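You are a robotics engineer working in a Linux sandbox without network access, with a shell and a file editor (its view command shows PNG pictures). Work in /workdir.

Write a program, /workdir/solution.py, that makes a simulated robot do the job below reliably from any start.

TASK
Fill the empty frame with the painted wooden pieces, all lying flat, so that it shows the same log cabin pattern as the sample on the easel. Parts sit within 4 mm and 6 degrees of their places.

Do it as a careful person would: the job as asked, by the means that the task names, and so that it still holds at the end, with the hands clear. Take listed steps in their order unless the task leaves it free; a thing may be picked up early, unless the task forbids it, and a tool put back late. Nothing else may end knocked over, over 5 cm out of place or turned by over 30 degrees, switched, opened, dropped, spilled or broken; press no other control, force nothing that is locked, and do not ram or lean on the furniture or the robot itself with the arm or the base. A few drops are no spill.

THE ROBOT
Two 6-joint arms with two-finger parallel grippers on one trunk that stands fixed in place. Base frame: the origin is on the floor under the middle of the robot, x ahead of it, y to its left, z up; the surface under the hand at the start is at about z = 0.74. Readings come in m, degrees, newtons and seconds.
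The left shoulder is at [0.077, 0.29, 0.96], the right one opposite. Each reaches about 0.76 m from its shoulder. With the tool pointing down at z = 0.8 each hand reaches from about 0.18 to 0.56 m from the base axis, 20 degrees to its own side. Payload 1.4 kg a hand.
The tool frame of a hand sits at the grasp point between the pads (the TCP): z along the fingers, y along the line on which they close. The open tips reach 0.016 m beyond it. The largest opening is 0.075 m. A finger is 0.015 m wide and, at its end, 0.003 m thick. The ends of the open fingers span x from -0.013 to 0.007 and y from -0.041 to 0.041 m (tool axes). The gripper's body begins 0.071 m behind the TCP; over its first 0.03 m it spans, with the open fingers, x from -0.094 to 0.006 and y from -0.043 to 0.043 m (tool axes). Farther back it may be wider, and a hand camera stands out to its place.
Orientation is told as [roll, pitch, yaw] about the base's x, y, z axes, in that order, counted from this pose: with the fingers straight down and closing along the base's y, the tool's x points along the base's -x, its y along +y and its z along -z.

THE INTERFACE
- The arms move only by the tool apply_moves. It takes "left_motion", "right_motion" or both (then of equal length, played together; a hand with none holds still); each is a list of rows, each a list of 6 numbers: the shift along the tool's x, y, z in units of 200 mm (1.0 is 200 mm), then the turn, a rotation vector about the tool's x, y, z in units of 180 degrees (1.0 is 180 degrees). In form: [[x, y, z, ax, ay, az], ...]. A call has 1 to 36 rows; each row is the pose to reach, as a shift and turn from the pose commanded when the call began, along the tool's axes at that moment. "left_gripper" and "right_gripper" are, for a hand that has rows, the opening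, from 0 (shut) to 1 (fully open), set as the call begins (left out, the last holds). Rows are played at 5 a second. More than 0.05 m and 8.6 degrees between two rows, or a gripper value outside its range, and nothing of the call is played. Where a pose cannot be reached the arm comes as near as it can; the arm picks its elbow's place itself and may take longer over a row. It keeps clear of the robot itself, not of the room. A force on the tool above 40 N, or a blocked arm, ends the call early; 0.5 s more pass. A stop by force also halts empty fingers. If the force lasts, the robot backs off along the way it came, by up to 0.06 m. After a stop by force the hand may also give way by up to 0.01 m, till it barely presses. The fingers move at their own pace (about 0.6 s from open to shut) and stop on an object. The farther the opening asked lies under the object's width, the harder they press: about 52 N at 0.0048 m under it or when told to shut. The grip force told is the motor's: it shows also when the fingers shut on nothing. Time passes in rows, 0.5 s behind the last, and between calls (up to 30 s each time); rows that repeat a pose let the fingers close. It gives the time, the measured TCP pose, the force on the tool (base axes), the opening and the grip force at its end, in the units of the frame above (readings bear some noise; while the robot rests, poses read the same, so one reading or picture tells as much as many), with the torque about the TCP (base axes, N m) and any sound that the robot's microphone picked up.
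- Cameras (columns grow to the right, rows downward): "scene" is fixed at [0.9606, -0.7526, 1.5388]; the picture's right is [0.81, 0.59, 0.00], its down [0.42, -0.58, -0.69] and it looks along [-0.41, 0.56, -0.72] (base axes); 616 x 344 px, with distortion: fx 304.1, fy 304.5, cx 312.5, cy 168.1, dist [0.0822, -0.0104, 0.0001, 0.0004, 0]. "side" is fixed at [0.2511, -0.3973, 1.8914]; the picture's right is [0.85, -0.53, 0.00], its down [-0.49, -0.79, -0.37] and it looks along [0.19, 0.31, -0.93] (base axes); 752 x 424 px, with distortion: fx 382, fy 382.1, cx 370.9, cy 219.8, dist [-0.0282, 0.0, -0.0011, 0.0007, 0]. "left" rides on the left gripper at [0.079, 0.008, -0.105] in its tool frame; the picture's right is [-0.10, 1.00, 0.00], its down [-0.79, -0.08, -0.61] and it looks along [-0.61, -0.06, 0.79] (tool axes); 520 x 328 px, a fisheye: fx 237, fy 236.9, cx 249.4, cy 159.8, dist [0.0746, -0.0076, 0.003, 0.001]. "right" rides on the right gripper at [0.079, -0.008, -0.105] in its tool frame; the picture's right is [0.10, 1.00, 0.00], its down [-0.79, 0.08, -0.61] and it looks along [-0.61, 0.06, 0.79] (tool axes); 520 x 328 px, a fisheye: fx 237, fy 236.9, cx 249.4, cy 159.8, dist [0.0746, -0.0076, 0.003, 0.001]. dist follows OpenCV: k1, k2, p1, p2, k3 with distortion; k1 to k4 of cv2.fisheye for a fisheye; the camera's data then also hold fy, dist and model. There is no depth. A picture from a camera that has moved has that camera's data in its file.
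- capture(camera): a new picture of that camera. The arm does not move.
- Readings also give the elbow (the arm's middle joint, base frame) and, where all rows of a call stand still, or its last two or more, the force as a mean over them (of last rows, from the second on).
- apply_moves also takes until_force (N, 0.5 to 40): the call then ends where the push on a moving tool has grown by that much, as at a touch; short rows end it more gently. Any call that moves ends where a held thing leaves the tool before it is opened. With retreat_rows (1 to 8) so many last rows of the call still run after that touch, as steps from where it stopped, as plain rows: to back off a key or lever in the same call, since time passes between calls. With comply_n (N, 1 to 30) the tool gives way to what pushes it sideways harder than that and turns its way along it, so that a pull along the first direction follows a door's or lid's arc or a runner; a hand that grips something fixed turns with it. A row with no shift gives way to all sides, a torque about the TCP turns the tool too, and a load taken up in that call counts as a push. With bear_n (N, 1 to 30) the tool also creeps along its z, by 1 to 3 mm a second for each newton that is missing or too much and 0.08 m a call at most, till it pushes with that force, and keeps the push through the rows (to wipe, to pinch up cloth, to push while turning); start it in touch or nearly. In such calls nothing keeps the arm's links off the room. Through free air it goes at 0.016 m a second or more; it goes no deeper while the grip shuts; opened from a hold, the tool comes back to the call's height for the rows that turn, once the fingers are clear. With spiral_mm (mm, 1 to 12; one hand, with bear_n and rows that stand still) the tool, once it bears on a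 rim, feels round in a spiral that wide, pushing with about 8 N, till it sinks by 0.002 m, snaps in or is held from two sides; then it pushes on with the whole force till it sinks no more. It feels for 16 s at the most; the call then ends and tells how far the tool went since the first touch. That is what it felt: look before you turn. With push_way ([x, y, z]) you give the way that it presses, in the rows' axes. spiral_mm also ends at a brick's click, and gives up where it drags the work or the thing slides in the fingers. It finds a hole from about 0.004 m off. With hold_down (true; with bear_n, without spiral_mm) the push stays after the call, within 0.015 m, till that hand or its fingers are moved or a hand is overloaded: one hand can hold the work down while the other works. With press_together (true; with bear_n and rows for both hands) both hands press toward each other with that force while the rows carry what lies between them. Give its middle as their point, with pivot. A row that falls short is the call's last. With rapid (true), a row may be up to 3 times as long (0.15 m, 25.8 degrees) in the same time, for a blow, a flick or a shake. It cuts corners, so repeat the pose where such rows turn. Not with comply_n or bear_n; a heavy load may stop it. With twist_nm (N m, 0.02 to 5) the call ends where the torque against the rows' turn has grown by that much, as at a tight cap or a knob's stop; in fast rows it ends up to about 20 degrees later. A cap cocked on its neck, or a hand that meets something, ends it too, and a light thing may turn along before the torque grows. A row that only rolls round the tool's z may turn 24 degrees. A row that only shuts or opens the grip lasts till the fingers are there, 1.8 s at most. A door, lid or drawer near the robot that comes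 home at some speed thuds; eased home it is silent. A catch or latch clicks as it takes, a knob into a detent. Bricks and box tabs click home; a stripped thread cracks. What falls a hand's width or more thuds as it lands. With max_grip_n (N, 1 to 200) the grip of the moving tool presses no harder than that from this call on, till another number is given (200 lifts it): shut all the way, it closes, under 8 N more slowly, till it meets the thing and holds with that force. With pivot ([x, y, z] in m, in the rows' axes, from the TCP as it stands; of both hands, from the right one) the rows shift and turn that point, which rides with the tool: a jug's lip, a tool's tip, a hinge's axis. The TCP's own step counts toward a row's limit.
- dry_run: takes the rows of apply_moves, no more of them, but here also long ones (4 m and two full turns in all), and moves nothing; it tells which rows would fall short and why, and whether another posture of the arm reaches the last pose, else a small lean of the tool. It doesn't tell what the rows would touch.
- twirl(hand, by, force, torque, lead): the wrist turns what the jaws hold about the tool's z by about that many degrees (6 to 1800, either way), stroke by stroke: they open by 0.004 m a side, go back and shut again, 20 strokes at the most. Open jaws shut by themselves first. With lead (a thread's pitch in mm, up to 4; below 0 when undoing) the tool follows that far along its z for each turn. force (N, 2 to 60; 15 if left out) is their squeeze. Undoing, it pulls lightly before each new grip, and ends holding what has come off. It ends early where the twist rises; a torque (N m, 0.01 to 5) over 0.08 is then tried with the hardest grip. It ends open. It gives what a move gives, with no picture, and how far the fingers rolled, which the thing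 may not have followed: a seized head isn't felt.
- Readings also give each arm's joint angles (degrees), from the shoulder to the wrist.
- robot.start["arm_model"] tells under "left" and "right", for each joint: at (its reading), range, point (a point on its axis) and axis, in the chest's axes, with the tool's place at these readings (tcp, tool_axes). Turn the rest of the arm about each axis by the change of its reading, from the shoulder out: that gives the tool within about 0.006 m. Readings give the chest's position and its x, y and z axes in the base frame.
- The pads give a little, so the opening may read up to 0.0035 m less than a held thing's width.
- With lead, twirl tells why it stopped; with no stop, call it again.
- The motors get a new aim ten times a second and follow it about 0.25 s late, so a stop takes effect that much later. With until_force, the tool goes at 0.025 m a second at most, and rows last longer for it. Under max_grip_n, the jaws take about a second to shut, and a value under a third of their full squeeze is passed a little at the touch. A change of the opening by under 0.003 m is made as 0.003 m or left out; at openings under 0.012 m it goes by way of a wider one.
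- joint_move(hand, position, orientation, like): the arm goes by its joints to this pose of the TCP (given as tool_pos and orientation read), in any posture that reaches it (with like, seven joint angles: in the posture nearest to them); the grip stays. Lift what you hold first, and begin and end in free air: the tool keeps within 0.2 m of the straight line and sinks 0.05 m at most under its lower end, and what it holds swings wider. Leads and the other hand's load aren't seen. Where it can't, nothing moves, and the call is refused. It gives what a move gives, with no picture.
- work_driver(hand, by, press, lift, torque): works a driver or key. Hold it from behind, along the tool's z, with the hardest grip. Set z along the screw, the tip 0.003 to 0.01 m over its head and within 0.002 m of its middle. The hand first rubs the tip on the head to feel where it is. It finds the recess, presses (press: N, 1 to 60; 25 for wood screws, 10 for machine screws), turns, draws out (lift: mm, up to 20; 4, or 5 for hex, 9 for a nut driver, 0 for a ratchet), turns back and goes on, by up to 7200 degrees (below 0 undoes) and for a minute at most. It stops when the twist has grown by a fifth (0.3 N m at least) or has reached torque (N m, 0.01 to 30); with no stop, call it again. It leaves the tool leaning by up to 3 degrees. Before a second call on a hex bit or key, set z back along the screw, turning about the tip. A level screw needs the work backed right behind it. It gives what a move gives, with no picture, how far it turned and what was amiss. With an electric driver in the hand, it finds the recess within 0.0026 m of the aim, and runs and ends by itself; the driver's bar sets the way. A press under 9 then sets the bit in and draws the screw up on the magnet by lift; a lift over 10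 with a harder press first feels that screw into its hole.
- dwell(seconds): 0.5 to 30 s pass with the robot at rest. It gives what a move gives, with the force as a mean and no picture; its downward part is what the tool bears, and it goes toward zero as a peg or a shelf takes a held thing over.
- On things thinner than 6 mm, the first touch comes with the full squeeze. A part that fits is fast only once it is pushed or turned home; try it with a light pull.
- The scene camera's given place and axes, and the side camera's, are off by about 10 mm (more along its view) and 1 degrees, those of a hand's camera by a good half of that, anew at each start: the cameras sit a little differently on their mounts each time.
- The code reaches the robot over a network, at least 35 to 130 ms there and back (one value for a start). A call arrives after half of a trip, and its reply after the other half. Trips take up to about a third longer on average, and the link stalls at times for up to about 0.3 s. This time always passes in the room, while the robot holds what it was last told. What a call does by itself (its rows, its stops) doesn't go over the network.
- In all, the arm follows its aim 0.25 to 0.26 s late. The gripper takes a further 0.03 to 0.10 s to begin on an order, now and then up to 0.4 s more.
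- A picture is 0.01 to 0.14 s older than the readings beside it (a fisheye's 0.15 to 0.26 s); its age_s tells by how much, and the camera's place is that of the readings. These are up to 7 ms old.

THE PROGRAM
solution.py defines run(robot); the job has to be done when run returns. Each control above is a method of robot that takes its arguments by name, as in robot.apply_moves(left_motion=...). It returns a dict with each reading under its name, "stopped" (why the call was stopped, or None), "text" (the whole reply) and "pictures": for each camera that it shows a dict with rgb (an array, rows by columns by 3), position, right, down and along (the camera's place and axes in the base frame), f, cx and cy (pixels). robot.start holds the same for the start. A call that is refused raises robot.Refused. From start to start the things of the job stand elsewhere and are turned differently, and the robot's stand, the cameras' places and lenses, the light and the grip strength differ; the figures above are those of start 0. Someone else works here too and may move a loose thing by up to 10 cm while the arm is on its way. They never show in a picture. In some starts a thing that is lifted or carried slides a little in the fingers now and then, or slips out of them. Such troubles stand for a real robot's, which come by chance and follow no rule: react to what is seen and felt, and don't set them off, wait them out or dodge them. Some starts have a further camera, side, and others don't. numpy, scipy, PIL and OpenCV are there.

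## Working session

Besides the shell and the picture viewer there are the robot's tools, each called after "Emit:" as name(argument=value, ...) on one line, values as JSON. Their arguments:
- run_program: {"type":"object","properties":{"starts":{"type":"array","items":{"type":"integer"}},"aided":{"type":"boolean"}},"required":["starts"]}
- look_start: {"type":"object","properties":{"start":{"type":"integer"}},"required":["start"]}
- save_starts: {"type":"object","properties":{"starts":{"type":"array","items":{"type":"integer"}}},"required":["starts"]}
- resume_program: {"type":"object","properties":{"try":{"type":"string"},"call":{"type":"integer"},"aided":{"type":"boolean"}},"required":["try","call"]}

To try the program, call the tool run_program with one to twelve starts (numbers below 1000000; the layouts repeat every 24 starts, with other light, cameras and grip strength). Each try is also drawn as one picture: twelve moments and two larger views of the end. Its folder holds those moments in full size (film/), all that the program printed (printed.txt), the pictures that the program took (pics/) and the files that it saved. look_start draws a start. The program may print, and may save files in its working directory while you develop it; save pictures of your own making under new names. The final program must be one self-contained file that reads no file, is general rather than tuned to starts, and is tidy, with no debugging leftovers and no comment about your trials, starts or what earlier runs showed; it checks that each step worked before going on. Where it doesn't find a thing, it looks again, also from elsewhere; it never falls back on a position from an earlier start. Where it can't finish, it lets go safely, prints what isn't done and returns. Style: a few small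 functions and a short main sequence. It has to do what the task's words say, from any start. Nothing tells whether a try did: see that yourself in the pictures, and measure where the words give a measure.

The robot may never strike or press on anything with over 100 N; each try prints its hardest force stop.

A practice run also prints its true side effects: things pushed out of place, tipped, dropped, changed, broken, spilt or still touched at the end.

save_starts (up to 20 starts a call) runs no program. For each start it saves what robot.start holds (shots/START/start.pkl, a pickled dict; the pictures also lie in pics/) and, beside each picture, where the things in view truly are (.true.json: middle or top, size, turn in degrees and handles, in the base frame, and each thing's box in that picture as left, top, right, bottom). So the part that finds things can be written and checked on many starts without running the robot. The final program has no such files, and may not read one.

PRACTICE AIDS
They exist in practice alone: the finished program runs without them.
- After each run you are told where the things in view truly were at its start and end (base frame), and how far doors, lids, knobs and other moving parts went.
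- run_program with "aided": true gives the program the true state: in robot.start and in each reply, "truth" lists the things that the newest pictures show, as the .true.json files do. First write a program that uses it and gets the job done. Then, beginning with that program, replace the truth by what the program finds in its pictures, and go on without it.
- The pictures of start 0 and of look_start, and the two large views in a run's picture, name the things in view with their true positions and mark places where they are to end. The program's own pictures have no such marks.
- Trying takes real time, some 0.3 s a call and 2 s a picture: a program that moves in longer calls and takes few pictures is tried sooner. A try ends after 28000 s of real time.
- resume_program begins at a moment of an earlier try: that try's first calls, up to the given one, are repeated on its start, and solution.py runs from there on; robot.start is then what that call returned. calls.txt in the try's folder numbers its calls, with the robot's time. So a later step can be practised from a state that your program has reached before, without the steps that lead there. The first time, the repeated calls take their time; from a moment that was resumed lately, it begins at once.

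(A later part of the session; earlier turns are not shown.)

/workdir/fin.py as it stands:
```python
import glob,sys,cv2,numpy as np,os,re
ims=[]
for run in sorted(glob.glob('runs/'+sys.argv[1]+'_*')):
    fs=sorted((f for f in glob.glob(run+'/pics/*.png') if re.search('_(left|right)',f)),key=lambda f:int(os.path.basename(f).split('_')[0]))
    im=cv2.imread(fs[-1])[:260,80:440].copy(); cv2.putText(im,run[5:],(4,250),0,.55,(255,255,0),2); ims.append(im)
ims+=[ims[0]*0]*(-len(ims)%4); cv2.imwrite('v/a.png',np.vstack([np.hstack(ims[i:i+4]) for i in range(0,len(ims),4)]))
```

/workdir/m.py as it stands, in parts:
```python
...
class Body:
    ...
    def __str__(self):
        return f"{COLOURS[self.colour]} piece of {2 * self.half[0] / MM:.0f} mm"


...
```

Emit:
run_program(starts=[87,69,111,117,98,99,101,103,108,109,110,113])

```text
start 87: the program ran to its end; ended at 1156 s after 690 calls; force stops 0; side effects: none; picture: runs/033_start87/film.png
truly, at the start (base frame, m): empty frame middle [0.437, -0.395, 0.747], turned -134.0 degrees; red wooden square middle [0.617, -0.239, 0.749], turned 132.0 degrees; white wooden strip middle [0.312, -0.263, 0.749], turned 21.0 degrees; white wooden strip middle [0.623, -0.067, 0.749], turned 163.0 degrees; green wooden strip middle [0.718, -0.373, 0.749], turned -115.0 degrees; green wooden strip middle [0.762, -0.099, 0.749], turned -114.0 degrees; yellow wooden strip middle [0.493, -0.154, 0.749], turned -42.0 degrees; yellow wooden strip middle [0.389, -0.561, 0.749], turned 144.0 degrees; blue wooden strip middle [0.74, -0.041, 0.749], turned -124.0 degrees; blue wooden strip middle [0.132, -0.673, 0.749], turned 83.0 degrees; pink wooden strip middle [0.104, -0.485, 0.749], turned 27.0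 degrees; pink wooden strip middle [0.187, -0.806, 0.749], turned -84.0 degrees; purple wooden strip middle [0.363, -0.071, 0.749], turned 163.0 degrees; purple wooden strip middle [0.199, -0.556, 0.749], turned -61.0 degrees; cream wooden strip middle [0.763, -0.222, 0.749], turned 47.0 degrees; cream wooden strip middle [0.24, -0.496, 0.749], turned -42.0 degrees
truly, at the end (base frame, m): empty frame middle [0.443, -0.401, 0.747], turned -134.0 degrees; red wooden square middle [0.446, -0.401, 0.755], turned 46.0 degrees; white wooden strip middle [0.465, -0.419, 0.755], turned 46.0 degrees; white wooden strip middle [0.433, -0.427, 0.755], turned 136.0 degrees; green wooden strip middle [0.42, -0.389, 0.755], turned 46.0 degrees; green wooden strip middle [0.464, -0.381, 0.755], turned 136.0 degrees; yellow wooden strip middle [0.478, -0.432, 0.755], turned 46.0 degrees; yellow wooden strip middle [0.421, -0.44, 0.755], turned 136.0 degrees; blue wooden strip middle [0.407, -0.376, 0.755], turned -134.0 degrees; blue wooden strip middle [0.476, -0.368, 0.755], turned 136.0 degrees; pink wooden strip middle [0.491, -0.444, 0.755], turned -134.0 degrees; pink wooden strip middle [0.408, -0.452, 0.755], turned -44.0 degrees; purple wooden strip middle [0.394, -0.364, 0.755], turned -134.0 degrees; purple wooden strip middle [0.489, -0.355, 0.755], turned -44.0 degrees; cream wooden strip middle [0.503, -0.457, 0.755], turned 46.0 degrees; cream wooden strip middle [0.396, -0.465, 0.755], turned -44.0 degrees

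start 69: the program ran to its end; ended at 908 s after 534 calls; force stops 0; side effects: none; picture: runs/033_start69/film.png
truly, at the start (base frame, m): empty frame middle [0.405, -0.079, 0.747], turned -3.0 degrees; red wooden square middle [0.601, -0.176, 0.749], turned 117.0 degrees; white wooden strip middle [0.459, -0.227, 0.749], turned 157.0 degrees; white wooden strip middle [0.532, 0.177, 0.749], turned -64.0 degrees; green wooden strip middle [0.57, 0.384, 0.749], turned 160.0 degrees; green wooden strip middle [0.543, 0.273, 0.749], turned -169.0 degrees; yellow wooden strip middle [0.62, 0.072, 0.749], turned 160.0 degrees; yellow wooden strip middle [0.235, -0.301, 0.749], turned -65.0 degrees; blue wooden strip middle [0.657, 0.194, 0.749], turned -1.0 degrees; blue wooden strip middle [0.623, -0.331, 0.749], turned -76.0 degrees; pink wooden strip middle [0.451, -0.373, 0.749], turned 10.0 degrees; pink wooden strip middle [0.297, -0.612, 0.749], turned -159.0 degrees; purple wooden strip middle [0.361, 0.122, 0.749], turned 70.0 degrees; purple wooden strip middle [0.484, -0.447, 0.749], turned 9.0 degrees; cream wooden strip middle [0.324, 0.37, 0.749], turned -154.0 degrees; cream wooden strip middle [0.367, -0.309, 0.749], turned 13.0 degrees
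truly, at the end (base frame, m): empty frame middle [0.406, -0.078, 0.747], turned -3.0 degrees; red wooden square middle [0.406, -0.076, 0.755], turned 86.0 degrees; white wooden strip middle [0.434, -0.079, 0.755], turned -93.0 degrees; white wooden strip middle [0.414, -0.104, 0.755], turned -3.0 degrees; green wooden strip middle [0.379, -0.084, 0.755], turned 86.0 degrees; green wooden strip middle [0.409, -0.05, 0.755], turned 177.0 degrees; yellow wooden strip middle [0.452, -0.079, 0.755], turned 87.0 degrees; yellow wooden strip middle [0.413, -0.122, 0.755], turned -3.0 degrees; blue wooden strip middle [0.361, -0.083, 0.755], turned -94.0 degrees; blue wooden strip middle [0.41, -0.032, 0.755], turned 177.0 degrees; pink wooden strip middle [0.47, -0.08, 0.755], turned 87.0 degrees; pink wooden strip middle [0.412, -0.14, 0.755], turned 177.0 degrees; purple wooden strip middle [0.343, -0.082, 0.755], turned 86.0 degrees; purple wooden strip middle [0.411, -0.014, 0.755], turned -3.0 degrees; cream wooden strip middle [0.488, -0.081, 0.755], turned -93.0 degrees; cream wooden strip middle [0.41, -0.158, 0.755], turned -3.0 degrees

start 111: the program ran to its end; ended at 1377 s after 787 calls; force stops 0; side effects: none; picture: runs/033_start111/film.png
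truly, at the start (base frame, m): empty frame middle [0.437, -0.395, 0.747], turned -134.0 degrees; red wooden square middle [0.617, -0.239, 0.749], turned 132.0 degrees; white wooden strip middle [0.312, -0.263, 0.749], turned 21.0 degrees; white wooden strip middle [0.623, -0.067, 0.749], turned 163.0 degrees; green wooden strip middle [0.718, -0.373, 0.749], turned -115.0 degrees; green wooden strip middle [0.762, -0.099, 0.749], turned -114.0 degrees; yellow wooden strip middle [0.493, -0.154, 0.749], turned -42.0 degrees; yellow wooden strip middle [0.389, -0.561, 0.749], turned 144.0 degrees; blue wooden strip middle [0.74, -0.041, 0.749], turned -124.0 degrees; blue wooden strip middle [0.132, -0.673, 0.749], turned 83.0 degrees; pink wooden strip middle [0.104, -0.485, 0.749], turned 27.0 degrees; pink wooden strip middle [0.187, -0.806, 0.749], turned -84.0 degrees; purple wooden strip middle [0.363, -0.071, 0.749], turned 163.0 degrees; purple wooden strip middle [0.199, -0.556, 0.749], turned -61.0 degrees; cream wooden strip middle [0.763, -0.222, 0.749], turned 47.0 degrees; cream wooden strip middle [0.24, -0.496, 0.749], turned -42.0 degrees
truly, at the end (base frame, m): empty frame middle [0.45, -0.397, 0.747], turned -134.0 degrees; red wooden square middle [0.452, -0.397, 0.755], turned 46.0 degrees; white wooden strip middle [0.471, -0.415, 0.755], turned 46.0 degrees; white wooden strip middle [0.44, -0.423, 0.755], turned 136.0 degrees; green wooden strip middle [0.426, -0.385, 0.755], turned -134.0 degrees; green wooden strip middle [0.47, -0.378, 0.755], turned 136.0 degrees; yellow wooden strip middle [0.484, -0.428, 0.755], turned 46.0 degrees; yellow wooden strip middle [0.427, -0.436, 0.755], turned 136.0 degrees; blue wooden strip middle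 [0.413, -0.373, 0.755], turned -134.0 degrees; blue wooden strip middle [0.483, -0.365, 0.755], turned 136.0 degrees; pink wooden strip middle [0.497, -0.441, 0.755], turned -134.0 degrees; pink wooden strip middle [0.415, -0.449, 0.755], turned -44.0 degrees; purple wooden strip middle [0.4, -0.36, 0.755], turned -134.0 degrees; purple wooden strip middle [0.495, -0.352, 0.755], turned -44.0 degrees; cream wooden strip middle [0.51, -0.453, 0.755], turned 46.0 degrees; cream wooden strip middle [0.402, -0.462, 0.755], turned -44.0 degrees

start 117: the program ran to its end; ended at 1274 s after 710 calls; force stops 0; side effects: none; picture: runs/033_start117/film.png
truly, at the start (base frame, m): empty frame middle [0.405, -0.079, 0.747], turned -3.0 degrees; red wooden square middle [0.601, -0.176, 0.749], turned 117.0 degrees; white wooden strip middle [0.459, -0.227, 0.749], turned 157.0 degrees; white wooden strip middle [0.532, 0.177, 0.749], turned -64.0 degrees; green wooden strip middle [0.57, 0.384, 0.749], turned 160.0 degrees; green wooden strip middle [0.543, 0.273, 0.749], turned -169.0 degrees; yellow wooden strip middle [0.62, 0.072, 0.749], turned 160.0 degrees; yellow wooden strip middle [0.235, -0.301, 0.749], turned -65.0 degrees; blue wooden strip middle [0.657, 0.194, 0.749], turned -1.0 degrees; blue wooden strip middle [0.623, -0.331, 0.749], turned -76.0 degrees; pink wooden strip middle [0.451, -0.373, 0.749], turned 10.0 degrees; pink wooden strip middle [0.297, -0.612, 0.749], turned -159.0 degrees; purple wooden strip middle [0.361, 0.122, 0.749], turned 70.0 degrees; purple wooden strip middle [0.484, -0.447, 0.749], turned 9.0 degrees; cream wooden strip middle [0.324, 0.37, 0.749], turned -154.0 degrees; cream wooden strip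 middle [0.367, -0.309, 0.749], turned 13.0 degrees
truly, at the end (base frame, m): empty frame middle [0.413, -0.076, 0.747], turned -2.0 degrees; red wooden square middle [0.414, -0.074, 0.755], turned 88.0 degrees; white wooden strip middle [0.441, -0.075, 0.755], turned -92.0 degrees; white wooden strip middle [0.422, -0.102, 0.755], turned -2.0 degrees; green wooden strip middle [0.387, -0.082, 0.755], turned 88.0 degrees; green wooden strip middle [0.415, -0.047, 0.755], turned 178.0 degrees; yellow wooden strip middle [0.459, -0.076, 0.755], turned 88.0 degrees; yellow wooden strip middle [0.421, -0.12, 0.755], turned -2.0 degrees; blue wooden strip middle [0.369, -0.082, 0.755], turned -92.0 degrees; blue wooden strip middle [0.415, -0.029, 0.755], turned 178.0 degrees; pink wooden strip middle [0.477, -0.076, 0.755], turned 88.0 degrees; pink wooden strip middle [0.421, -0.137, 0.755], turned 178.0 degrees; purple wooden strip middle [0.351, -0.081, 0.755], turned 88.0 degrees; purple wooden strip middle [0.416, -0.011, 0.755], turned -2.0 degrees; cream wooden strip middle [0.495, -0.077, 0.755], turned -92.0 degrees; cream wooden strip middle [0.42, -0.156, 0.755], turned -2.0 degrees

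start 98: the program ran to its end; ended at 1134 s after 625 calls; force stops 0; side effects: none; picture: runs/033_start98/film.png
truly, at the start (base frame, m): empty frame middle [0.529, 0.042, 0.747], turned -88.0 degrees; red wooden square middle [0.707, 0.439, 0.749], turned -52.0 degrees; white wooden strip middle [0.281, -0.157, 0.749], turned -87.0 degrees; white wooden strip middle [0.606, 0.289, 0.749], turned -19.0 degrees; green wooden strip middle [0.589, 0.504, 0.749], turned -64.0 degrees; green wooden strip middle [0.615, 0.437, 0.749], turned -8.0 degrees; yellow wooden strip middle [0.51, 0.334, 0.749], turned -158.0 degrees; yellow wooden strip middle [0.299, -0.271, 0.749], turned 139.0 degrees; blue wooden strip middle [0.359, 0.545, 0.749], turned -90.0 degrees; blue wooden strip middle [0.308, -0.05, 0.749], turned -18.0 degrees; pink wooden strip middle [0.286, 0.074, 0.749], turned 132.0 degrees; pink wooden strip middle [0.581, -0.418, 0.749], turned -36.0 degrees; purple wooden strip middle [0.27, 0.31, 0.749], turned -108.0 degrees; purple wooden strip middle [0.644, -0.231, 0.749], turned -110.0 degrees; cream wooden strip middle [0.455, 0.45, 0.749], turned 119.0 degrees; cream wooden strip middle [0.47, -0.162, 0.749], turned -45.0 degrees
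truly, at the end (base frame, m): empty frame middle [0.532, 0.044, 0.747], turned -88.0 degrees; red wooden square middle [0.533, 0.045, 0.755], turned -88.0 degrees; white wooden strip middle [0.56, 0.046, 0.755], turned -88.0 degrees; white wooden strip middle [0.543, 0.019, 0.755], turned 2.0 degrees; green wooden strip middle [0.507, 0.035, 0.755], turned 92.0 degrees; green wooden strip middle [0.532, 0.072, 0.755], turned 2.0 degrees; yellow wooden strip middle [0.578, 0.047, 0.755], turned -88.0 degrees; yellow wooden strip middle [0.544, 0.001, 0.755], turned -178.0 degrees; blue wooden strip middle [0.489, 0.035, 0.755], turned 92.0 degrees; blue wooden strip middle [0.532, 0.09, 0.755], turned 2.0 degrees; pink wooden strip middle [0.596, 0.047, 0.755], turned -88.0 degrees; pink wooden strip middle [0.544, -0.017, 0.755], turned 2.0 degrees; purple wooden strip middle [0.471, 0.033, 0.755], turned 92.0 degrees; purple wooden strip middle [0.531, 0.108, 0.755], turned 2.0 degrees; cream wooden strip middle [0.614, 0.047, 0.755], turned 92.0 degrees; cream wooden strip middle [0.545, -0.038, 0.755], turned 2.0 degrees

start 99: the program ran to its end; ended at 996 s after 560 calls; force stops 0; side effects: none; picture: runs/033_start99/film.png
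truly, at the start (base frame, m): empty frame middle [0.381, -0.044, 0.747], turned -92.0 degrees; red wooden square middle [0.671, 0.177, 0.749], turned 91.0 degrees; white wooden strip middle [0.446, -0.353, 0.749], turned -56.0 degrees; white wooden strip middle [0.557, -0.144, 0.749], turned 26.0 degrees; green wooden strip middle [0.395, 0.431, 0.749], turned -94.0 degrees; green wooden strip middle [0.488, 0.407, 0.749], turned -27.0 degrees; yellow wooden strip middle [0.376, 0.138, 0.749], turned 57.0 degrees; yellow wooden strip middle [0.693, -0.266, 0.749], turned 30.0 degrees; blue wooden strip middle [0.528, 0.321, 0.749], turned 37.0 degrees; blue wooden strip middle [0.456, -0.261, 0.749], turned -177.0 degrees; pink wooden strip middle [0.687, -0.178, 0.749], turned 178.0 degrees; pink wooden strip middle [0.461, -0.521, 0.749], turned 22.0 degrees; purple wooden strip middle [0.511, 0.213, 0.749], turned -15.0 degrees; purple wooden strip middle [0.328, -0.27, 0.749], turned -60.0 degrees; cream wooden strip middle [0.319, 0.253, 0.749], turned 144.0 degrees; cream wooden strip middle [0.475, -0.2, 0.749], turned -8.0 degrees
truly, at the end (base frame, m): empty frame middle [0.387, -0.044, 0.747], turned -91.0 degrees; red wooden square middle [0.388, -0.042, 0.755], turned 88.0 degrees; white wooden strip middle [0.415, -0.043, 0.755], turned 88.0 degrees; white wooden strip middle [0.396, -0.069, 0.755], turned -2.0 degrees; green wooden strip middle [0.361, -0.051, 0.755], turned 88.0 degrees; green wooden strip middle [0.389, -0.015, 0.755], turned -2.0 degrees; yellow wooden strip middle [0.433, -0.044, 0.755], turned -92.0 degrees; yellow wooden strip middle [0.396, -0.087, 0.755], turned -2.0 degrees; blue wooden strip middle [0.343, -0.05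, 0.755], turned -92.0 degrees; blue wooden strip middle [0.389, 0.002, 0.755], turned 179.0 degrees; pink wooden strip middle [0.451, -0.044, 0.755], turned -91.0 degrees; pink wooden strip middle [0.395, -0.106, 0.755], turned -2.0 degrees; purple wooden strip middle [0.325, -0.05, 0.755], turned -92.0 degrees; purple wooden strip middle [0.389, 0.02, 0.755], turned -1.0 degrees; cream wooden strip middle [0.469, -0.045, 0.755], turned 89.0 degrees; cream wooden strip middle [0.395, -0.124, 0.755], turned -2.0 degrees

start 101: the program ran to its end; ended at 839 s after 515 calls; force stops 0; side effects: none; picture: runs/033_start101/film.png
truly, at the start (base frame, m): empty frame middle [0.409, 0.043, 0.747], turned -176.0 degrees; red wooden square middle [0.613, 0.128, 0.749], turned -108.0 degrees; white wooden strip middle [0.379, -0.2, 0.749], turned -74.0 degrees; white wooden strip middle [0.64, 0.353, 0.749], turned 76.0 degrees; green wooden strip middle [0.563, 0.277, 0.749], turned -144.0 degrees; green wooden strip middle [0.734, 0.381, 0.749], turned 171.0 degrees; yellow wooden strip middle [0.401, 0.308, 0.749], turned 55.0 degrees; yellow wooden strip middle [0.466, -0.248, 0.749], turned 151.0 degrees; blue wooden strip middle [0.297, 0.489, 0.749], turned -170.0 degrees; blue wooden strip middle [0.418, -0.49, 0.749], turned -140.0 degrees; pink wooden strip middle [0.719, -0.267, 0.749], turned -123.0 degrees; pink wooden strip middle [0.43, -0.41, 0.749], turned 3.0 degrees; purple wooden strip middle [0.494, 0.307, 0.749], turned -84.0 degrees; purple wooden strip middle [0.547, -0.158, 0.749], turned -152.0 degrees; cream wooden strip middle [0.311, 0.3, 0.749], turned 92.0 degrees; cream wooden strip middle [0.626, 0.002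, 0.749], turned 106.0 degrees
truly, at the end (base frame, m): empty frame middle [0.409, 0.043, 0.747], turned -176.0 degrees; red wooden square middle [0.41, 0.045, 0.755], turned -176.0 degrees; white wooden strip middle [0.437, 0.047, 0.755], turned -86.0 degrees; white wooden strip middle [0.421, 0.019, 0.755], turned -176.0 degrees; green wooden strip middle [0.384, 0.034, 0.755], turned 94.0 degrees; green wooden strip middle [0.408, 0.072, 0.755], turned -176.0 degrees; yellow wooden strip middle [0.455, 0.048, 0.755], turned -86.0 degrees; yellow wooden strip middle [0.422, 0.001, 0.755], turned -176.0 degrees; blue wooden strip middle [0.366, 0.033, 0.755], turned 94.0 degrees; blue wooden strip middle [0.406, 0.09, 0.755], turned -176.0 degrees; pink wooden strip middle [0.473, 0.049, 0.755], turned -86.0 degrees; pink wooden strip middle [0.423, -0.017, 0.755], turned 4.0 degrees; purple wooden strip middle [0.347, 0.031, 0.755], turned 94.0 degrees; purple wooden strip middle [0.405, 0.107, 0.755], turned -176.0 degrees; cream wooden strip middle [0.49, 0.051, 0.755], turned -86.0 degrees; cream wooden strip middle [0.425, -0.035, 0.755], turned -176.0 degrees

start 103: the program ran to its end; ended at 1596 s after 866 calls; force stops 0; side effects: none; picture: runs/033_start103/film.png
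truly, at the start (base frame, m): empty frame middle [0.536, 0.061, 0.747], turned -88.0 degrees; red wooden square middle [0.533, 0.313, 0.749], turned -68.0 degrees; white wooden strip middle [0.712, -0.351, 0.749], turned -22.0 degrees; white wooden strip middle [0.418, 0.223, 0.749], turned -4.0 degrees; green wooden strip middle [0.445, 0.304, 0.749], turned 5.0 degrees; green wooden strip middle [0.39, 0.396, 0.749], turned 83.0 degrees; yellow wooden strip middle [0.29, 0.247, 0.749], turned -60.0 degrees; yellow wooden strip middle [0.22, -0.02, 0.749], turned -180.0 degrees; blue wooden strip middle [0.766, 0.254, 0.749], turned -123.0 degrees; blue wooden strip middle [0.5, -0.505, 0.749], turned 146.0 degrees; pink wooden strip middle [0.311, -0.36, 0.749], turned -109.0 degrees; pink wooden strip middle [0.461, -0.412, 0.749], turned 2.0 degrees; purple wooden strip middle [0.616, 0.474, 0.749], turned -159.0 degrees; purple wooden strip middle [0.636, -0.274, 0.749], turned 178.0 degrees; cream wooden strip middle [0.388, 0.516, 0.749], turned -14.0 degrees; cream wooden strip middle [0.462, -0.2, 0.749], turned 35.0 degrees
truly, at the end (base frame, m): empty frame middle [0.545, 0.077, 0.747], turned -90.0 degrees; red wooden square middle [0.547, 0.079, 0.755], turned -90.0 degrees; white wooden strip middle [0.573, 0.078, 0.755], turned 90.0 degrees; white wooden strip middle [0.556, 0.051, 0.755], turned 0.0 degrees; green wooden strip middle [0.52, 0.07, 0.755], turned -90.0 degrees; green wooden strip middle [0.546, 0.106, 0.755], turned 0.0 degrees; yellow wooden strip middle [0.591, 0.079, 0.755], turned 90.0 degrees; yellow wooden strip middle [0.555, 0.033, 0.755], turned -180.0 degrees; blue wooden strip middle [0.501, 0.069, 0.755], turned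 90.0 degrees; blue wooden strip middle [0.546, 0.124, 0.755], turned 0.0 degrees; pink wooden strip middle [0.609, 0.079, 0.755], turned 90.0 degrees; pink wooden strip middle [0.555, 0.015, 0.755], turned 0.0 degrees; purple wooden strip middle [0.483, 0.069, 0.755], turned 90.0 degrees; purple wooden strip middle [0.546, 0.141, 0.755], turned 0.0 degrees; cream wooden strip middle [0.627, 0.079, 0.755], turned -90.0 degrees; cream wooden strip middle [0.555, -0.003, 0.755], turned 0.0 degrees

start 108: the program ran to its end; ended at 951 s after 550 calls; force stops 0; side effects: none; picture: runs/033_start108/film.png
truly, at the start (base frame, m): empty frame middle [0.51, -0.04, 0.747], turned -86.0 degrees; red wooden square middle [0.242, 0.237, 0.749], turned -141.0 degrees; white wooden strip middle [0.311, -0.422, 0.749], turned 175.0 degrees; white wooden strip middle [0.407, 0.144, 0.749], turned 8.0 degrees; green wooden strip middle [0.561, 0.322, 0.749], turned -47.0 degrees; green wooden strip middle [0.651, 0.175, 0.749], turned 47.0 degrees; yellow wooden strip middle [0.215, 0.156, 0.749], turned 179.0 degrees; yellow wooden strip middle [0.588, -0.23, 0.749], turned 93.0 degrees; blue wooden strip middle [0.449, 0.341, 0.749], turned -97.0 degrees; blue wooden strip middle [0.727, -0.24, 0.749], turned 32.0 degrees; pink wooden strip middle [0.307, -0.066, 0.749], turned -126.0 degrees; pink wooden strip middle [0.377, -0.31, 0.749], turned 151.0 degrees; purple wooden strip middle [0.49, 0.258, 0.749], turned 171.0 degrees; purple wooden strip middle [0.506, -0.302, 0.749], turned -69.0 degrees; cream wooden strip middle [0.665, 0.435, 0.749], turned -139.0 degrees; cream wooden strip middle [0.326, -0.222, 0.749], turned -10.0 degrees
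truly, at the end (base frame, m): empty frame middle [0.51, -0.04, 0.747], turned -86.0 degrees; red wooden square middle [0.512, -0.038, 0.755], turned -176.0 degrees; white wooden strip middle [0.539, -0.036, 0.755], turned 94.0 degrees; white wooden strip middle [0.523, -0.065, 0.755], turned 4.0 degrees; green wooden strip middle [0.485, -0.05, 0.755], turned -86.0 degrees; green wooden strip middle [0.51, -0.011, 0.755], turned 4.0 degrees; yellow wooden strip middle [0.556, -0.036, 0.755], turned -86.0 degrees; yellow wooden strip middle [0.523, -0.083, 0.755], turned 4.0 degrees; blue wooden strip middle [0.467, -0.051, 0.755], turned 94.0 degrees; blue wooden strip middle [0.508, 0.006, 0.755], turned -176.0 degrees; pink wooden strip middle [0.574, -0.034, 0.755], turned 94.0 degrees; pink wooden strip middle [0.524, -0.101, 0.755], turned -176.0 degrees; purple wooden strip middle [0.449, -0.052, 0.755], turned 94.0 degrees; purple wooden strip middle [0.507, 0.024, 0.755], turned 4.0 degrees; cream wooden strip middle [0.592, -0.033, 0.755], turned 94.0 degrees; cream wooden strip middle [0.526, -0.119, 0.755], turned 4.0 degrees

start 109: the program ran to its end; ended at 1137 s after 654 calls; force stops 0; side effects: none; picture: runs/033_start109/film.png
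truly, at the start (base frame, m): empty frame middle [0.51, -0.07, 0.747], turned -90.0 degrees; red wooden square middle [0.399, 0.356, 0.749], turned 124.0 degrees; white wooden strip middle [0.44, -0.573, 0.749], turned 152.0 degrees; white wooden strip middle [0.488, 0.146, 0.749], turned -38.0 degrees; green wooden strip middle [0.289, 0.15, 0.749], turned 64.0 degrees; green wooden strip middle [0.627, 0.361, 0.749], turned -32.0 degrees; yellow wooden strip middle [0.293, 0.061, 0.749], turned -124.0 degrees; yellow wooden strip middle [0.532, -0.511, 0.749], turned 14.0 degrees; blue wooden strip middle [0.451, 0.271, 0.749], turned -127.0 degrees; blue wooden strip middle [0.349, -0.27, 0.749], turned 42.0 degrees; pink wooden strip middle [0.362, -0.401, 0.749], turned 143.0 degrees; pink wooden strip middle [0.572, -0.443, 0.749], turned 12.0 degrees; purple wooden strip middle [0.719, 0.126, 0.749], turned -129.0 degrees; purple wooden strip middle [0.534, -0.301, 0.749], turned -18.0 degrees; cream wooden strip middle [0.463, 0.075, 0.749], turned -3.0 degrees; cream wooden strip middle [0.716, -0.254, 0.749], turned 171.0 degrees
truly, at the end (base frame, m): empty frame middle [0.521, -0.058, 0.747], turned -89.0 degrees; red wooden square middle [0.523, -0.056, 0.755], turned 1.0 degrees; white wooden strip middle [0.55, -0.056, 0.755], turned -89.0 degrees; white wooden strip middle [0.532, -0.083, 0.755], turned -179.0 degrees; green wooden strip middle [0.495, -0.066, 0.755], turned 91.0 degrees; green wooden strip middle [0.522, -0.029, 0.755], turned 1.0 degrees; yellow wooden strip middle [0.567, -0.056, 0.755], turned 91.0 degrees; yellow wooden strip middle [0.532, -0.101, 0.755], turned 1.0 degrees; blue wooden strip middle [0.478, -0.066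, 0.755], turned 91.0 degrees; blue wooden strip middle [0.522, -0.011, 0.755], turned 1.0 degrees; pink wooden strip middle [0.585, -0.055, 0.755], turned 91.0 degrees; pink wooden strip middle [0.532, -0.119, 0.755], turned 1.0 degrees; purple wooden strip middle [0.46, -0.067, 0.755], turned 91.0 degrees; purple wooden strip middle [0.521, 0.006, 0.755], turned 1.0 degrees; cream wooden strip middle [0.603, -0.056, 0.755], turned 91.0 degrees; cream wooden strip middle [0.532, -0.139, 0.755], turned -179.0 degrees

start 110: the program ran to its end; ended at 1290 s after 708 calls; force stops 0; side effects: none; picture: runs/033_start110/film.png
truly, at the start (base frame, m): empty frame middle [0.57, -0.059, 0.747], turned 175.0 degrees; red wooden square middle [0.482, 0.245, 0.749], turned -131.0 degrees; white wooden strip middle [0.406, -0.279, 0.749], turned 171.0 degrees; white wooden strip middle [0.387, 0.001, 0.749], turned 172.0 degrees; green wooden strip middle [0.45, 0.383, 0.749], turned 60.0 degrees; green wooden strip middle [0.668, 0.435, 0.749], turned 36.0 degrees; yellow wooden strip middle [0.303, 0.343, 0.749], turned 99.0 degrees; yellow wooden strip middle [0.679, -0.391, 0.749], turned 112.0 degrees; blue wooden strip middle [0.507, 0.142, 0.749], turned 73.0 degrees; blue wooden strip middle [0.434, -0.339, 0.749], turned 9.0 degrees; pink wooden strip middle [0.545, -0.27, 0.749], turned 88.0 degrees; pink wooden strip middle [0.549, -0.498, 0.749], turned 168.0 degrees; purple wooden strip middle [0.305, 0.121, 0.749], turned -46.0 degrees; purple wooden strip middle [0.645, -0.261, 0.749], turned 118.0 degrees; cream wooden strip middle [0.479, 0.299, 0.749], turned 3.0 degrees; cream wooden strip middle [0.339, -0.123, 0.749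], turned -114.0 degrees
truly, at the end (base frame, m): empty frame middle [0.572, -0.059, 0.747], turned 175.0 degrees; red wooden square middle [0.573, -0.058, 0.755], turned -5.0 degrees; white wooden strip middle [0.6, -0.06, 0.755], turned 85.0 degrees; white wooden strip middle [0.58, -0.086, 0.755], turned 175.0 degrees; green wooden strip middle [0.546, -0.065, 0.755], turned 85.0 degrees; green wooden strip middle [0.576, -0.031, 0.755], turned -5.0 degrees; yellow wooden strip middle [0.618, -0.063, 0.755], turned -95.0 degrees; yellow wooden strip middle [0.578, -0.104, 0.755], turned 175.0 degrees; blue wooden strip middle [0.528, -0.063, 0.755], turned 85.0 degrees; blue wooden strip middle [0.577, -0.013, 0.755], turned -5.0 degrees; pink wooden strip middle [0.636, -0.063, 0.755], turned 85.0 degrees; pink wooden strip middle [0.576, -0.122, 0.755], turned 175.0 degrees; purple wooden strip middle [0.509, -0.061, 0.755], turned -95.0 degrees; purple wooden strip middle [0.578, 0.005, 0.755], turned -5.0 degrees; cream wooden strip middle [0.653, -0.066, 0.755], turned -95.0 degrees; cream wooden strip middle [0.575, -0.14, 0.755], turned 175.0 degrees

start 113: the program ran to its end; ended at 1068 s after 584 calls; force stops 0; side effects: none; picture: runs/033_start113/film.png
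truly, at the start (base frame, m): empty frame middle [0.51, 0.03, 0.747], turned -90.0 degrees; red wooden square middle [0.653, 0.337, 0.749], turned -161.0 degrees; white wooden strip middle [0.526, -0.133, 0.749], turned -76.0 degrees; white wooden strip middle [0.24, 0.351, 0.749], turned -113.0 degrees; green wooden strip middle [0.513, 0.293, 0.749], turned 39.0 degrees; green wooden strip middle [0.397, 0.556, 0.749], turned -41.0 degrees; yellow wooden strip middle [0.559, 0.527, 0.749], turned -49.0 degrees; yellow wooden strip middle [0.461, -0.365, 0.749], turned -26.0 degrees; blue wooden strip middle [0.38, 0.073, 0.749], turned 93.0 degrees; blue wooden strip middle [0.304, -0.034, 0.749], turned 114.0 degrees; pink wooden strip middle [0.349, -0.126, 0.749], turned -12.0 degrees; pink wooden strip middle [0.649, -0.396, 0.749], turned -79.0 degrees; purple wooden strip middle [0.499, 0.438, 0.749], turned -19.0 degrees; purple wooden strip middle [0.478, -0.269, 0.749], turned 19.0 degrees; cream wooden strip middle [0.399, 0.385, 0.749], turned 90.0 degrees; cream wooden strip middle [0.27, -0.238, 0.749], turned 59.0 degrees
truly, at the end (base frame, m): empty frame middle [0.51, 0.03, 0.747], turned -90.0 degrees; red wooden square middle [0.512, 0.032, 0.755], turned -180.0 degrees; white wooden strip middle [0.539, 0.032, 0.755], turned -90.0 degrees; white wooden strip middle [0.521, 0.005, 0.755], turned 180.0 degrees; green wooden strip middle [0.485, 0.022, 0.755], turned -90.0 degrees; green wooden strip middle [0.512, 0.058, 0.755], turned 0.0 degrees; yellow wooden strip middle [0.557, 0.031, 0.755], turned -90.0 degrees; yellow wooden strip middle [0.521, -0.014, 0.755], turned 0.0 degrees; blue wooden strip middle [0.467, 0.022, 0.755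], turned 90.0 degrees; blue wooden strip middle [0.512, 0.076, 0.755], turned -180.0 degrees; pink wooden strip middle [0.574, 0.031, 0.755], turned -90.0 degrees; pink wooden strip middle [0.52, -0.032, 0.755], turned 180.0 degrees; purple wooden strip middle [0.448, 0.022, 0.755], turned -90.0 degrees; purple wooden strip middle [0.511, 0.094, 0.755], turned 0.0 degrees; cream wooden strip middle [0.592, 0.031, 0.755], turned 90.0 degrees; cream wooden strip middle [0.52, -0.051, 0.755], turned 180.0 degrees
```

```bash
cd /workdir && export OMP_NUM_THREADS=1 OPENBLAS_NUM_THREADS=1 && ls runs/033_start87/film | head -20; cat runs/033_*/printed.txt; N=2 ./ev.sh 033 | cut -c1-1300; python fin.py 033
```

```text
00_0s.png
01_34s.png
02_84s.png
03_140s.png
04_201s.png
05_282s.png
06_396s.png
07_551s.png
08_715s.png
09_884s.png
10_1038s.png
11_1156s.png
033_start101 audit [] {end t 839.0 cpu 102}
033_start103 l8 cre144: Pl(-20,0,40) S90[91,90;3,3] nl24x+45[53,55;5,5] nl24x+45[19,14;4,5] nl34x+26[-1,0;5,5]>[-0,1;5,5] nr44y+14. | l59 blu108: Pr(0,0,18) R Pl(10,0,-29)!66 find@66 Pl(-10,0,29) S. | l117 red36: Pl(20,0,-13) S.>[-0,-0;-2,-1 z5,5 r6] Pr(20,11,-15)!128 find@128 nl12x+8. | l154 yel90: Pl(0,0,-9) R Pl(-20,0,40) S[2,2;3,6]>[-0,-0;3,7] nr34y+13.>[0,0;2,0] | l170 blu90: shovel60y+54? shovel60x-44? shovel60x-62? Pl(40,-17,-46) R shovel0y-20? Pl(10,0,-11) S[3,3;-0,-0]>[3,3;0,0] nl12x+11. | l224 tea162: Pr(-20,0,22) S[2,2;-1,-1]>[2,3;2,2 z6,6 r-20] nl20x+13[1,1;2,2 z6,4 r-18]>[1,1;1,1 z5,6 r-16] nl27x+12[1,0;2,2 z5,5 r-14]>[0,-0;1,1 z6,6 r-10] nl21x+10[1,0;1,1 z6,6 r-14]>[0,-0;1,1 z6,6 r-10] nl21x+11[1,0;1,1 z6,7 r-14]>[0,0;1,1 z6,6 r-10] nl21x+11[0,0;1,1 z6,6 r-14]>[0,0;1,1 z6,6 r-11] nl22x+12. | audit [] {end t 1595.9 cpu 199}
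033_start108 audit [] {end t 950.8 cpu 114}
033_start109 l8 cre144: Pr(-20,0,49) S50[46,45;4,4] nr24x+45[5,9;2,2]>[6,9;3,3] nr24x+16[-1,-1;2,2]>[-0,-1;3,3] nr24y+12. | l73 gre72: Pl(-30,0,24) S[2,2;4,4] nr24y+11[3,3;-1,-2]>[2,2;-1,-1] | l97 red36: Pl(0,0,0)!99 find@99 Pl(0,0,0) R Pr(20,0,-4) S. | l156 pur126: shovel60x-62? Pl(40,-9,-64) R Pr(0,0,-0) S. | l172 cre162: Pr(-30,0,69) R Pr(-10,0,11) S[5,5;2,2] nr24x+12.>[-0,-0;2,2] | l188 tea162: Pr(-20,0,49) S[2,2;1,1 z7,-1 r0]>[2,2;3,3 z7,-1 r-1] nr14y+14[4,2;0,0]>. | audit [] {end t 1137.1 cpu 140}
033_start110 l8 cre144: Pl(0,0,0) R Pr(-20,0,58) S60[57,56;4,4] nr34x+45[18,21;4,4] nr34x+28[-0,0;4,4]>[0,-0;4,4] nr34y+12. | l46 pin108: Pr(20,0,-22) {STOP stopped in row 5 (right hand): the held thing left the tool; the commanded pose is no}!50 find@50 Pr(20,0,-22) {STOP stopped in row 7 (right hand): the held thing left the tool; the commanded pose is no}!54 find@54 Pr(20,0,-22) S50[50,50;4,4] nr24x+45[11,15;4,4] nr34x+22[3,-1;4,4] nr24y+12. | l160 blu90: Pr(30,0,-42)!162 find@162 Pl(0,0,0) R Pr(10,0,-29) S[4,2;2,2] nr12x+11. | l198 cre162: Pr(10,0,-38) S[3,3;0,2] nr24x+11[-1,-1;-0,2]>[-0,-0;0,2] | audit [] {end t 1289.7 cpu 143}
033_start111 l8 cre144: Pr(50,-8,-74) R {STOP stopped in row 5 (right hand): the held thing left the tool; the commanded pose is no} Pr(0,0,0) S. | l55 gre72: shover60x-25? shover49x-25? shover60x-38? shover52x-65? shover52x-65? Pr(50,0,-29) R Pr(0,0,0) S. | l92 whi36: Pr(0,0,0)!95 Pr(-10,0,2) S. | l103 red36: Pr(30,0,-6) S[0,1;3,3]>[2,2;3,3] nr0y+11[2,2;-1,0 z3,4 r-3]>. | l116 whi54: Pr(-40,0,28) {STOP stopped in row 6 (right hand): the held thing left the tool; the commanded pose is no}!118 find@118 Pr(-30,0,24) S[1,1;3,3]>[3,3;4,4] nr0y+11[2,2;0,1]>[3,3;0,1] nr0x+11. | l134 gre54: Pr(50,0,-23)!135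 find@135 shover44y-47? Pr(40,-9,-21) R Pr(0,0,0) S[3,3;1,1] nr0x+11. | l163 blu90: Pr(50,-14,-47)!164 shover60x-65? Pl(50,0,-47) R Pr(0,0,0) S[4,3;1,1] nr0x+11[2,2;2,2]>[1,2;2,2] | l205 cre162: Pr(0,0,9) S[8,8;-0,1] nr12x+15[3,3;-1,1]>[7,7;-0,1] nr12x+15.>[3,3;-0,2] nr12x+12. | l224 tea162: Pr(-10,0,29) S[2,2;-0,-0 z4,5 r-11]>[2,2;1,1 z6,4 r-13] nr13x+12[2,2;1,2 z2,7 r-15]>[1,2;1,1 z6,5 r-14] nr25x+12[1,1;0,0 z3,6 r-14]>[1,1;1,1 z6,5 r-14] nr25x+12[-0,0;0,0 z2,6 r-12]>[0,0;1,1 z6,5 r-11] nr22x+11. | audit [] {end t 1377.4 cpu 170}
033_start113 l0 tea180: Pl(10,0,-20) S {STOP stopped in row 4 (left hand): the held thing left the tool; the commanded pose is now}? find@5 Pl(-10,0,20) S. | l17 cre144: Pl(-20,0,4) S40[40,39;4,4] nl24x+45[3,0;6,6]>[3,0;4,4] nr24y+12[3,-2;4,4 z5,3 r0]>. | l41 pin108: Pr(20,0,-49)!44 find@44 Pr(20,0,-49) S. | l163 tea162: Pr(0,0,9) S[-0,0;0,0 z4,-0 r2]>. | audit [] {end t 1067.7 cpu 118}
033_start117 l0 tea180: Pl(0,0,18)!3 find@3 Pl(0,0,18) {STOP stopped in row 5 (left hand): the held thing left the tool; the commanded pose is now}!7 find@7 Pl(0,0,18) R Pr(0,0,18) S[1,2;1,-0 z12,-2 r1]>[5,5;2,-0 z7,1 r-0] nr2x+16.>[0,0;2,-0] | l29 cre144: Pl(0,0,0) R Pr(0,0,-18) S[-0,-0;0,1 z5,0 r1]>. | l65 blu108: Pr(-10,-12,18) R Pl(0,0,-9) S.>[-0,-0;2,3] nr0y+10. | l178 tea162: Pr(-10,-12,51) S[0,-0;-1,-1 z-5,4 r-8]>[3,3;1,1 z4,1 r-20] nr21x+13[2,1;-0,-0 z3,5 r-20]>[0,0;0,0 z6,6 r-12] nl12x+10[1,1;1,1 z5,2 r-16]>[1,0;0,0 z7,7 r-15] nl15x+11? find@203>[-2,-3;4,4] nr12y+13?>[-3,-3;-0,0] find@209>[1,0;0,0 z6,7 r14] nl14x+12[3,1;0,0]>. | audit [] {end t 1273.6 cpu 181}
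033_start69 l39 blu108: Pr(-10,-12,18) R Pl(0,0,-9) S.>[-0,-0;1,2] nr0y+9. | l56 yel72: Pl(-30,0,15)!58 find@58 Pl(-20,0,13) S. | audit [] {end t 908.0 cpu 117}
033_start87  {map: missing ['pink126']} find@0 | l77 gre72: shover60x-25? find@82 shover60x-24? shover60x-36? shover60x-64? shover52x-65? Pr(50,0,-9) R Pr(0,0,0) S. | l150 gre54: shover44x-49? Pr(20,-11,-24) R Pr(0,0,0) S[-0,-1;2,2] nr0y+10. | l176 blu90: Pr(50,-14,-47)!177 shover60x-44? Pl(50,-14,-47) R Pr(0,0,0) S[4,4;2,2] nr0x+12. | audit [] {end t 1155.8 cpu 141}
033_start98 l8 cre144: Pl(-20,0,4) S50[51,50;4,4] nl24x+45[13,10;5,5] nr34x+20[1,0;6,6]>[0,0;4,4] nr34y+13. | l153 cre162: Pr(-10,0,47) S[6,6;2,3]>[6,6;2,2] nl12x+13.>[-0,-0;2,2] | l164 tea162: Pr(-10,0,11) S[1,1;1,1 z-4,7 r-14]>[2,1;0,0 z5,6 r-18] nl18x+12[1,1;-0,-0 z6,3 r-18]>[1,1;-0,-0 z6,5 r-16] nl16x+11[1,1;-0,-0 z6,3 r-17]>[1,1;-0,-0 z6,6 r-16] nl16x+12. | audit [] {end t 1133.8 cpu 140}
033_start99 l133 cre162: Pr(0,0,9) S[5,5;-0,2]>[5,5;0,2] nl34x+12.>[2,2;1,2] | l144 tea162: Pr(-10,-12,51) S[4,4;1,1 z4,6 r1]>[4,4;3,3 z7,7 r1] nr1x+11[1,1;3,3 z6,7 r7]>[2,2;2,2 z9,6 r10] nr10x+11[2,1;3,3 z6,0 r5]>[0,0;2,2] | audit [] {end t 995.7 cpu 122}
```

View /workdir/v/a.png

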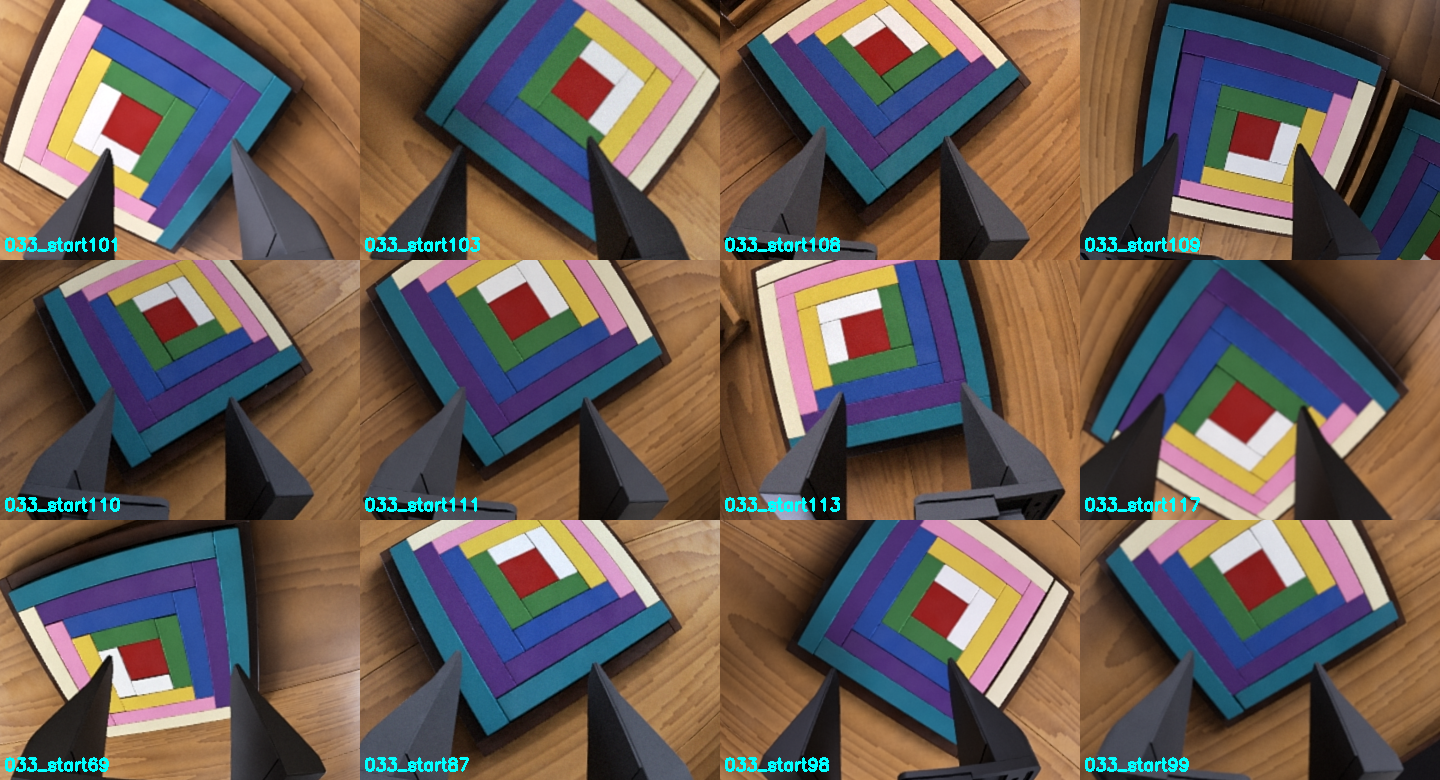

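```bash
cd /workdir && for r in 033_start103 033_start111 033_start98 033_start117 032_start93 032_start73 033_start101 033_start108 033_start87; do echo == $r; awk '/seat .* teal piece of 162/{f=1} f{print} /-> seat/{if(f)exit}' runs/$r/log.txt | tail -9 | sed 's/ piece of //; s/  */ /g; s/ dq .*//; s/^\[[^]]*\]//' | cut -c1-150 | grep -v "0. 0. 30\|0. 0. 18"; done
```

```text
== 033_start103
 glide [ -3.3 0.2 -32.8] miss [ 0.3 -0.9 -0.6] [ 0. -0.2 -0.1]
 look r 0.45s frame 1 0.83 [548.1 64.1] -1.5 held 1 0.78 [ 16.5 0.1 -20.6] [ 0.1 -19.9 180. ]
 glide [ -0.5 0.5 -11.8] miss [ 0.4 -0.4 -0.4] [-0.1 0.1 -0.3]
 glide [7.3 7.7 0.4] miss [-5.6 -3.4 -1. ] [-0.8 1. 0.1]
 glide [9.6 3.3 1. ] miss [-7.6 -4.5 -2.1] [-1. 1.7 0. ]
 look r 0.49s frame 1 0.90 [548.1 63.3] -1.6
 -> seat None gaps [ 2.2 -1. 0.2 2.2 -0.9 -3.9] roll -17.2 fit 0.91
== 033_start111
 glide [ 6.6 2.6 -33.3] miss [-2.9 1.5 -1.4] [0.2 0.4 0.4]
 look r 0.47s frame 1 0.89 [ 451.3 -388.4] -43.8 held 1 0.85 [ 27.5 0.3 -21.3] [ 0. -10. -179.7]
 glide [ 2.5 -1.6 -11.9] miss [-1.7 -0.3 -0.6] [ 0. 0.4 -0.4]
 glide [12.3 0.5 0.6] miss [-5. 1.3 -2.1] [0.3 1.1 0. ]
 glide [ 7.8 -4.1 2.1] miss [-7.9 1.6 -2.5] [0.2 1.4 0. ]
 look r 0.84s frame 1 0.89 [ 453.2 -390.4] -43.3
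 -> seat None gaps [ 2.4 -0.5 -3.8 1.6 -0.5 -5. ] roll -10.6 fit 0.92
== 033_start98
 glide [ -0.7 -0.1 -12.1] miss [ 0.2 -2.2 -2.7] [-0.2 -0.1 -0.4]
 glide [-0.2 2.2 2.7] miss [0.3 0. 0.2] [ 0. -0.2 0. ]
 glide [ 7. 7.7 -0.2] miss [-3.8 -2.6 -1.7] [-0.6 0.7 -0. ]
 glide [7.8 2.7 1.7] miss [-5.2 -4.6 -1.4] [-1.2 1.4 -0.1]
 look r 0.47s frame 1 0.93 [530.4 37.5] 1.5
 look r 0.81s frame 1 0.91 [530.5 37.3] 1.5
 -> seat None gaps [ 1.4 1. 3.9 0.8 1.4 -6.7] roll -14.2 fit 0.92
== 033_start117
 glide [ -1.4 4.6 -30.1] miss [-0.6 -0.9 -0.3] [-0.3 0.2 0. ]
 look r 0.79s frame 1 0.82 [399.7 -70.6] -2.3 held 1 0.68 [ 47.9 0. -23.7] [ -0.2 -10.2 180.1]
 glide [ -0.1 0.6 -13.7] miss [-0.5 -1. -1.5] [-0.1 0.4 -0.1]
 glide [8.3 8.2 1.5] miss [-3.9 -2.5 -1.9] [-0.9 0.8 -0.2]
 glide [7.9 2.3 1.9] miss [-6.5 -3.7 -2.2] [-0.6 1.5 -0.3]
 look r 1.13s frame 1 0.79 [403.5 -72.8] -2.0
 -> seat None gaps [ 0.5 -1.3 4.8 -0.1 -1. -4.5] roll -7.9 fit 0.62
== 032_start93
 glide [ 1.2 5.6 -30.5] miss [-1.5 -0.3 -1.2] [-0.3 0.2 -0. ]
 look r 0.62s frame 1 0.86 [400.9 -70.5] -2.5 held 1 0.92 [ 48.3 0.2 -22.1] [ -0.1 -11.1 180. ]
 glide [ 1.8 1.1 -10.7] miss [-1.3 -1.6 -0.4] [-0.2 0.1 -0.2]
 glide [9.1 8.7 0.4] miss [-3.9 -2.5 -2. ] [-0.6 0.9 -0.1]
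 glide [7.9 2.3 2. ] miss [-6.2 -3.9 -2. ] [-0.9 1.5 -0.2]
 look r 0.66s frame 1 0.85 [402.6 -72.4] -2.7
 -> seat None gaps [ 2.8 0.7 -4.7 2.7 0.7 -5.1] roll -15.7 fit 0.93
== 032_start73
 glide [ -0.7 4.4 -24.1] miss [-1.6 -0. -1.5] [-0.3 0.4 -0.1]
 look r 0.79s frame 1 0.91 [ 569.8 -148.7] 8.4 held 1 0.81 [16.6 0. -8.4] [ 0. 20.1 180. ]
 glide [ 0.3 1.2 -11.2] miss [-0.9 -0.6 -1.2] [-0.4 0.3 0. ]
 glide [7.2 9.1 1.2] miss [-4. -1.6 -0.8] [-0.3 1.1 -0. ]
 glide [7.9 2.2 0.8] miss [-7.1 -2.2 -0.7] [-0.5 2.1 -0. ]
 look r 0.81s frame 1 0.92 [ 573. -150.1] 7.8
 -> seat None gaps [ 2.6 -1.3 -5.6 1.5 -1.1 1.7] roll 22.9 fit 0.95
== 033_start101
 glide [ -3.6 3.6 -33.5] miss [-0.2 0.4 0.2] [ 0.2 -0.1 -0. ]
 look r 0.54s frame 1 0.89 [411.3 43.8] 4.7 held 1 0.89 [ 10.7 -0. -16. ] [0.2 1.4 0.1]
 glide [ -0.6 1.5 -13.1] miss [0.5 0.7 0.6] [ 0.2 -0.1 -0. ]
 glide [ 6.4 7.4 -0.6] miss [-1.3 -3.6 -0.1] [-0.7 0.5 -0. ]
 glide [5.3 3.9 0.1] miss [-4.3 -3.3 -2.1] [-0.9 0.9 -0.1]
 look r 0.65s frame 1 0.89 [412.8 41.1] 4.6
 -> seat None gaps [ 0.2 0.6 0.8 0.1 0.6 -0.7] roll -3.4 fit 0.92
== 033_start108
 glide [ -0.4 1. -25.4] miss [-0.3 0.6 -1.1] [-0. 0.2 -0.1]
 look r 0.91s frame 1 0.89 [511.8 -41.3] 3.7 held 1 0.86 [ 8.9 0.2 -18.7] [0.1 9.9 0.1]
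 glide [ -1.2 -0.6 -12.9] miss [-0.1 -0.3 -0.6] [-0.2 0. -0.1]
 glide [7.1 8.3 0.6] miss [-3. -1. -1.5] [-0.5 0.6 -0.1]
 glide [7. 1.2 1.5] miss [-5.4 -3.2 -2.3] [-0.7 1.2 -0.3]
 look r 0.77s frame 1 0.94 [512. -42.] 3.7
 -> seat None gaps [ 0.3 -0.3 0.6 0.3 -0.3 1. ] roll 0.9 fit 0.84
== 033_start87
 glide [ 6.2 2. -33.7] miss [-0.9 -0.3 -1. ] [-0.2 0.3 -0.2]
 look r 0.66s frame 1 0.85 [ 446.1 -398.3] -43.9 held 1 0.81 [ 26.5 0.1 -21.1] [ 0.1 -9.8 -180. ]
 glide [ 0.2 1.3 -12.5] miss [-1.6 -0.2 -1.1] [-0.2 0.2 -0.2]
 glide [12.2 0.4 1.1] miss [-2.6 0.6 -0.5] [ 0.1 1. -0.2]
 glide [ 5.5 -3.3 0.5] miss [-5.5 1.3 -0.8] [ 0.3 1.5 -0.4]
 look r 0.76s frame 1 0.90 [ 445.9 -400.2] -44.1
 -> seat None gaps [-0.6 0.9 -1.3 0.3 0.9 0.1] roll 2.4 fit 0.85
```

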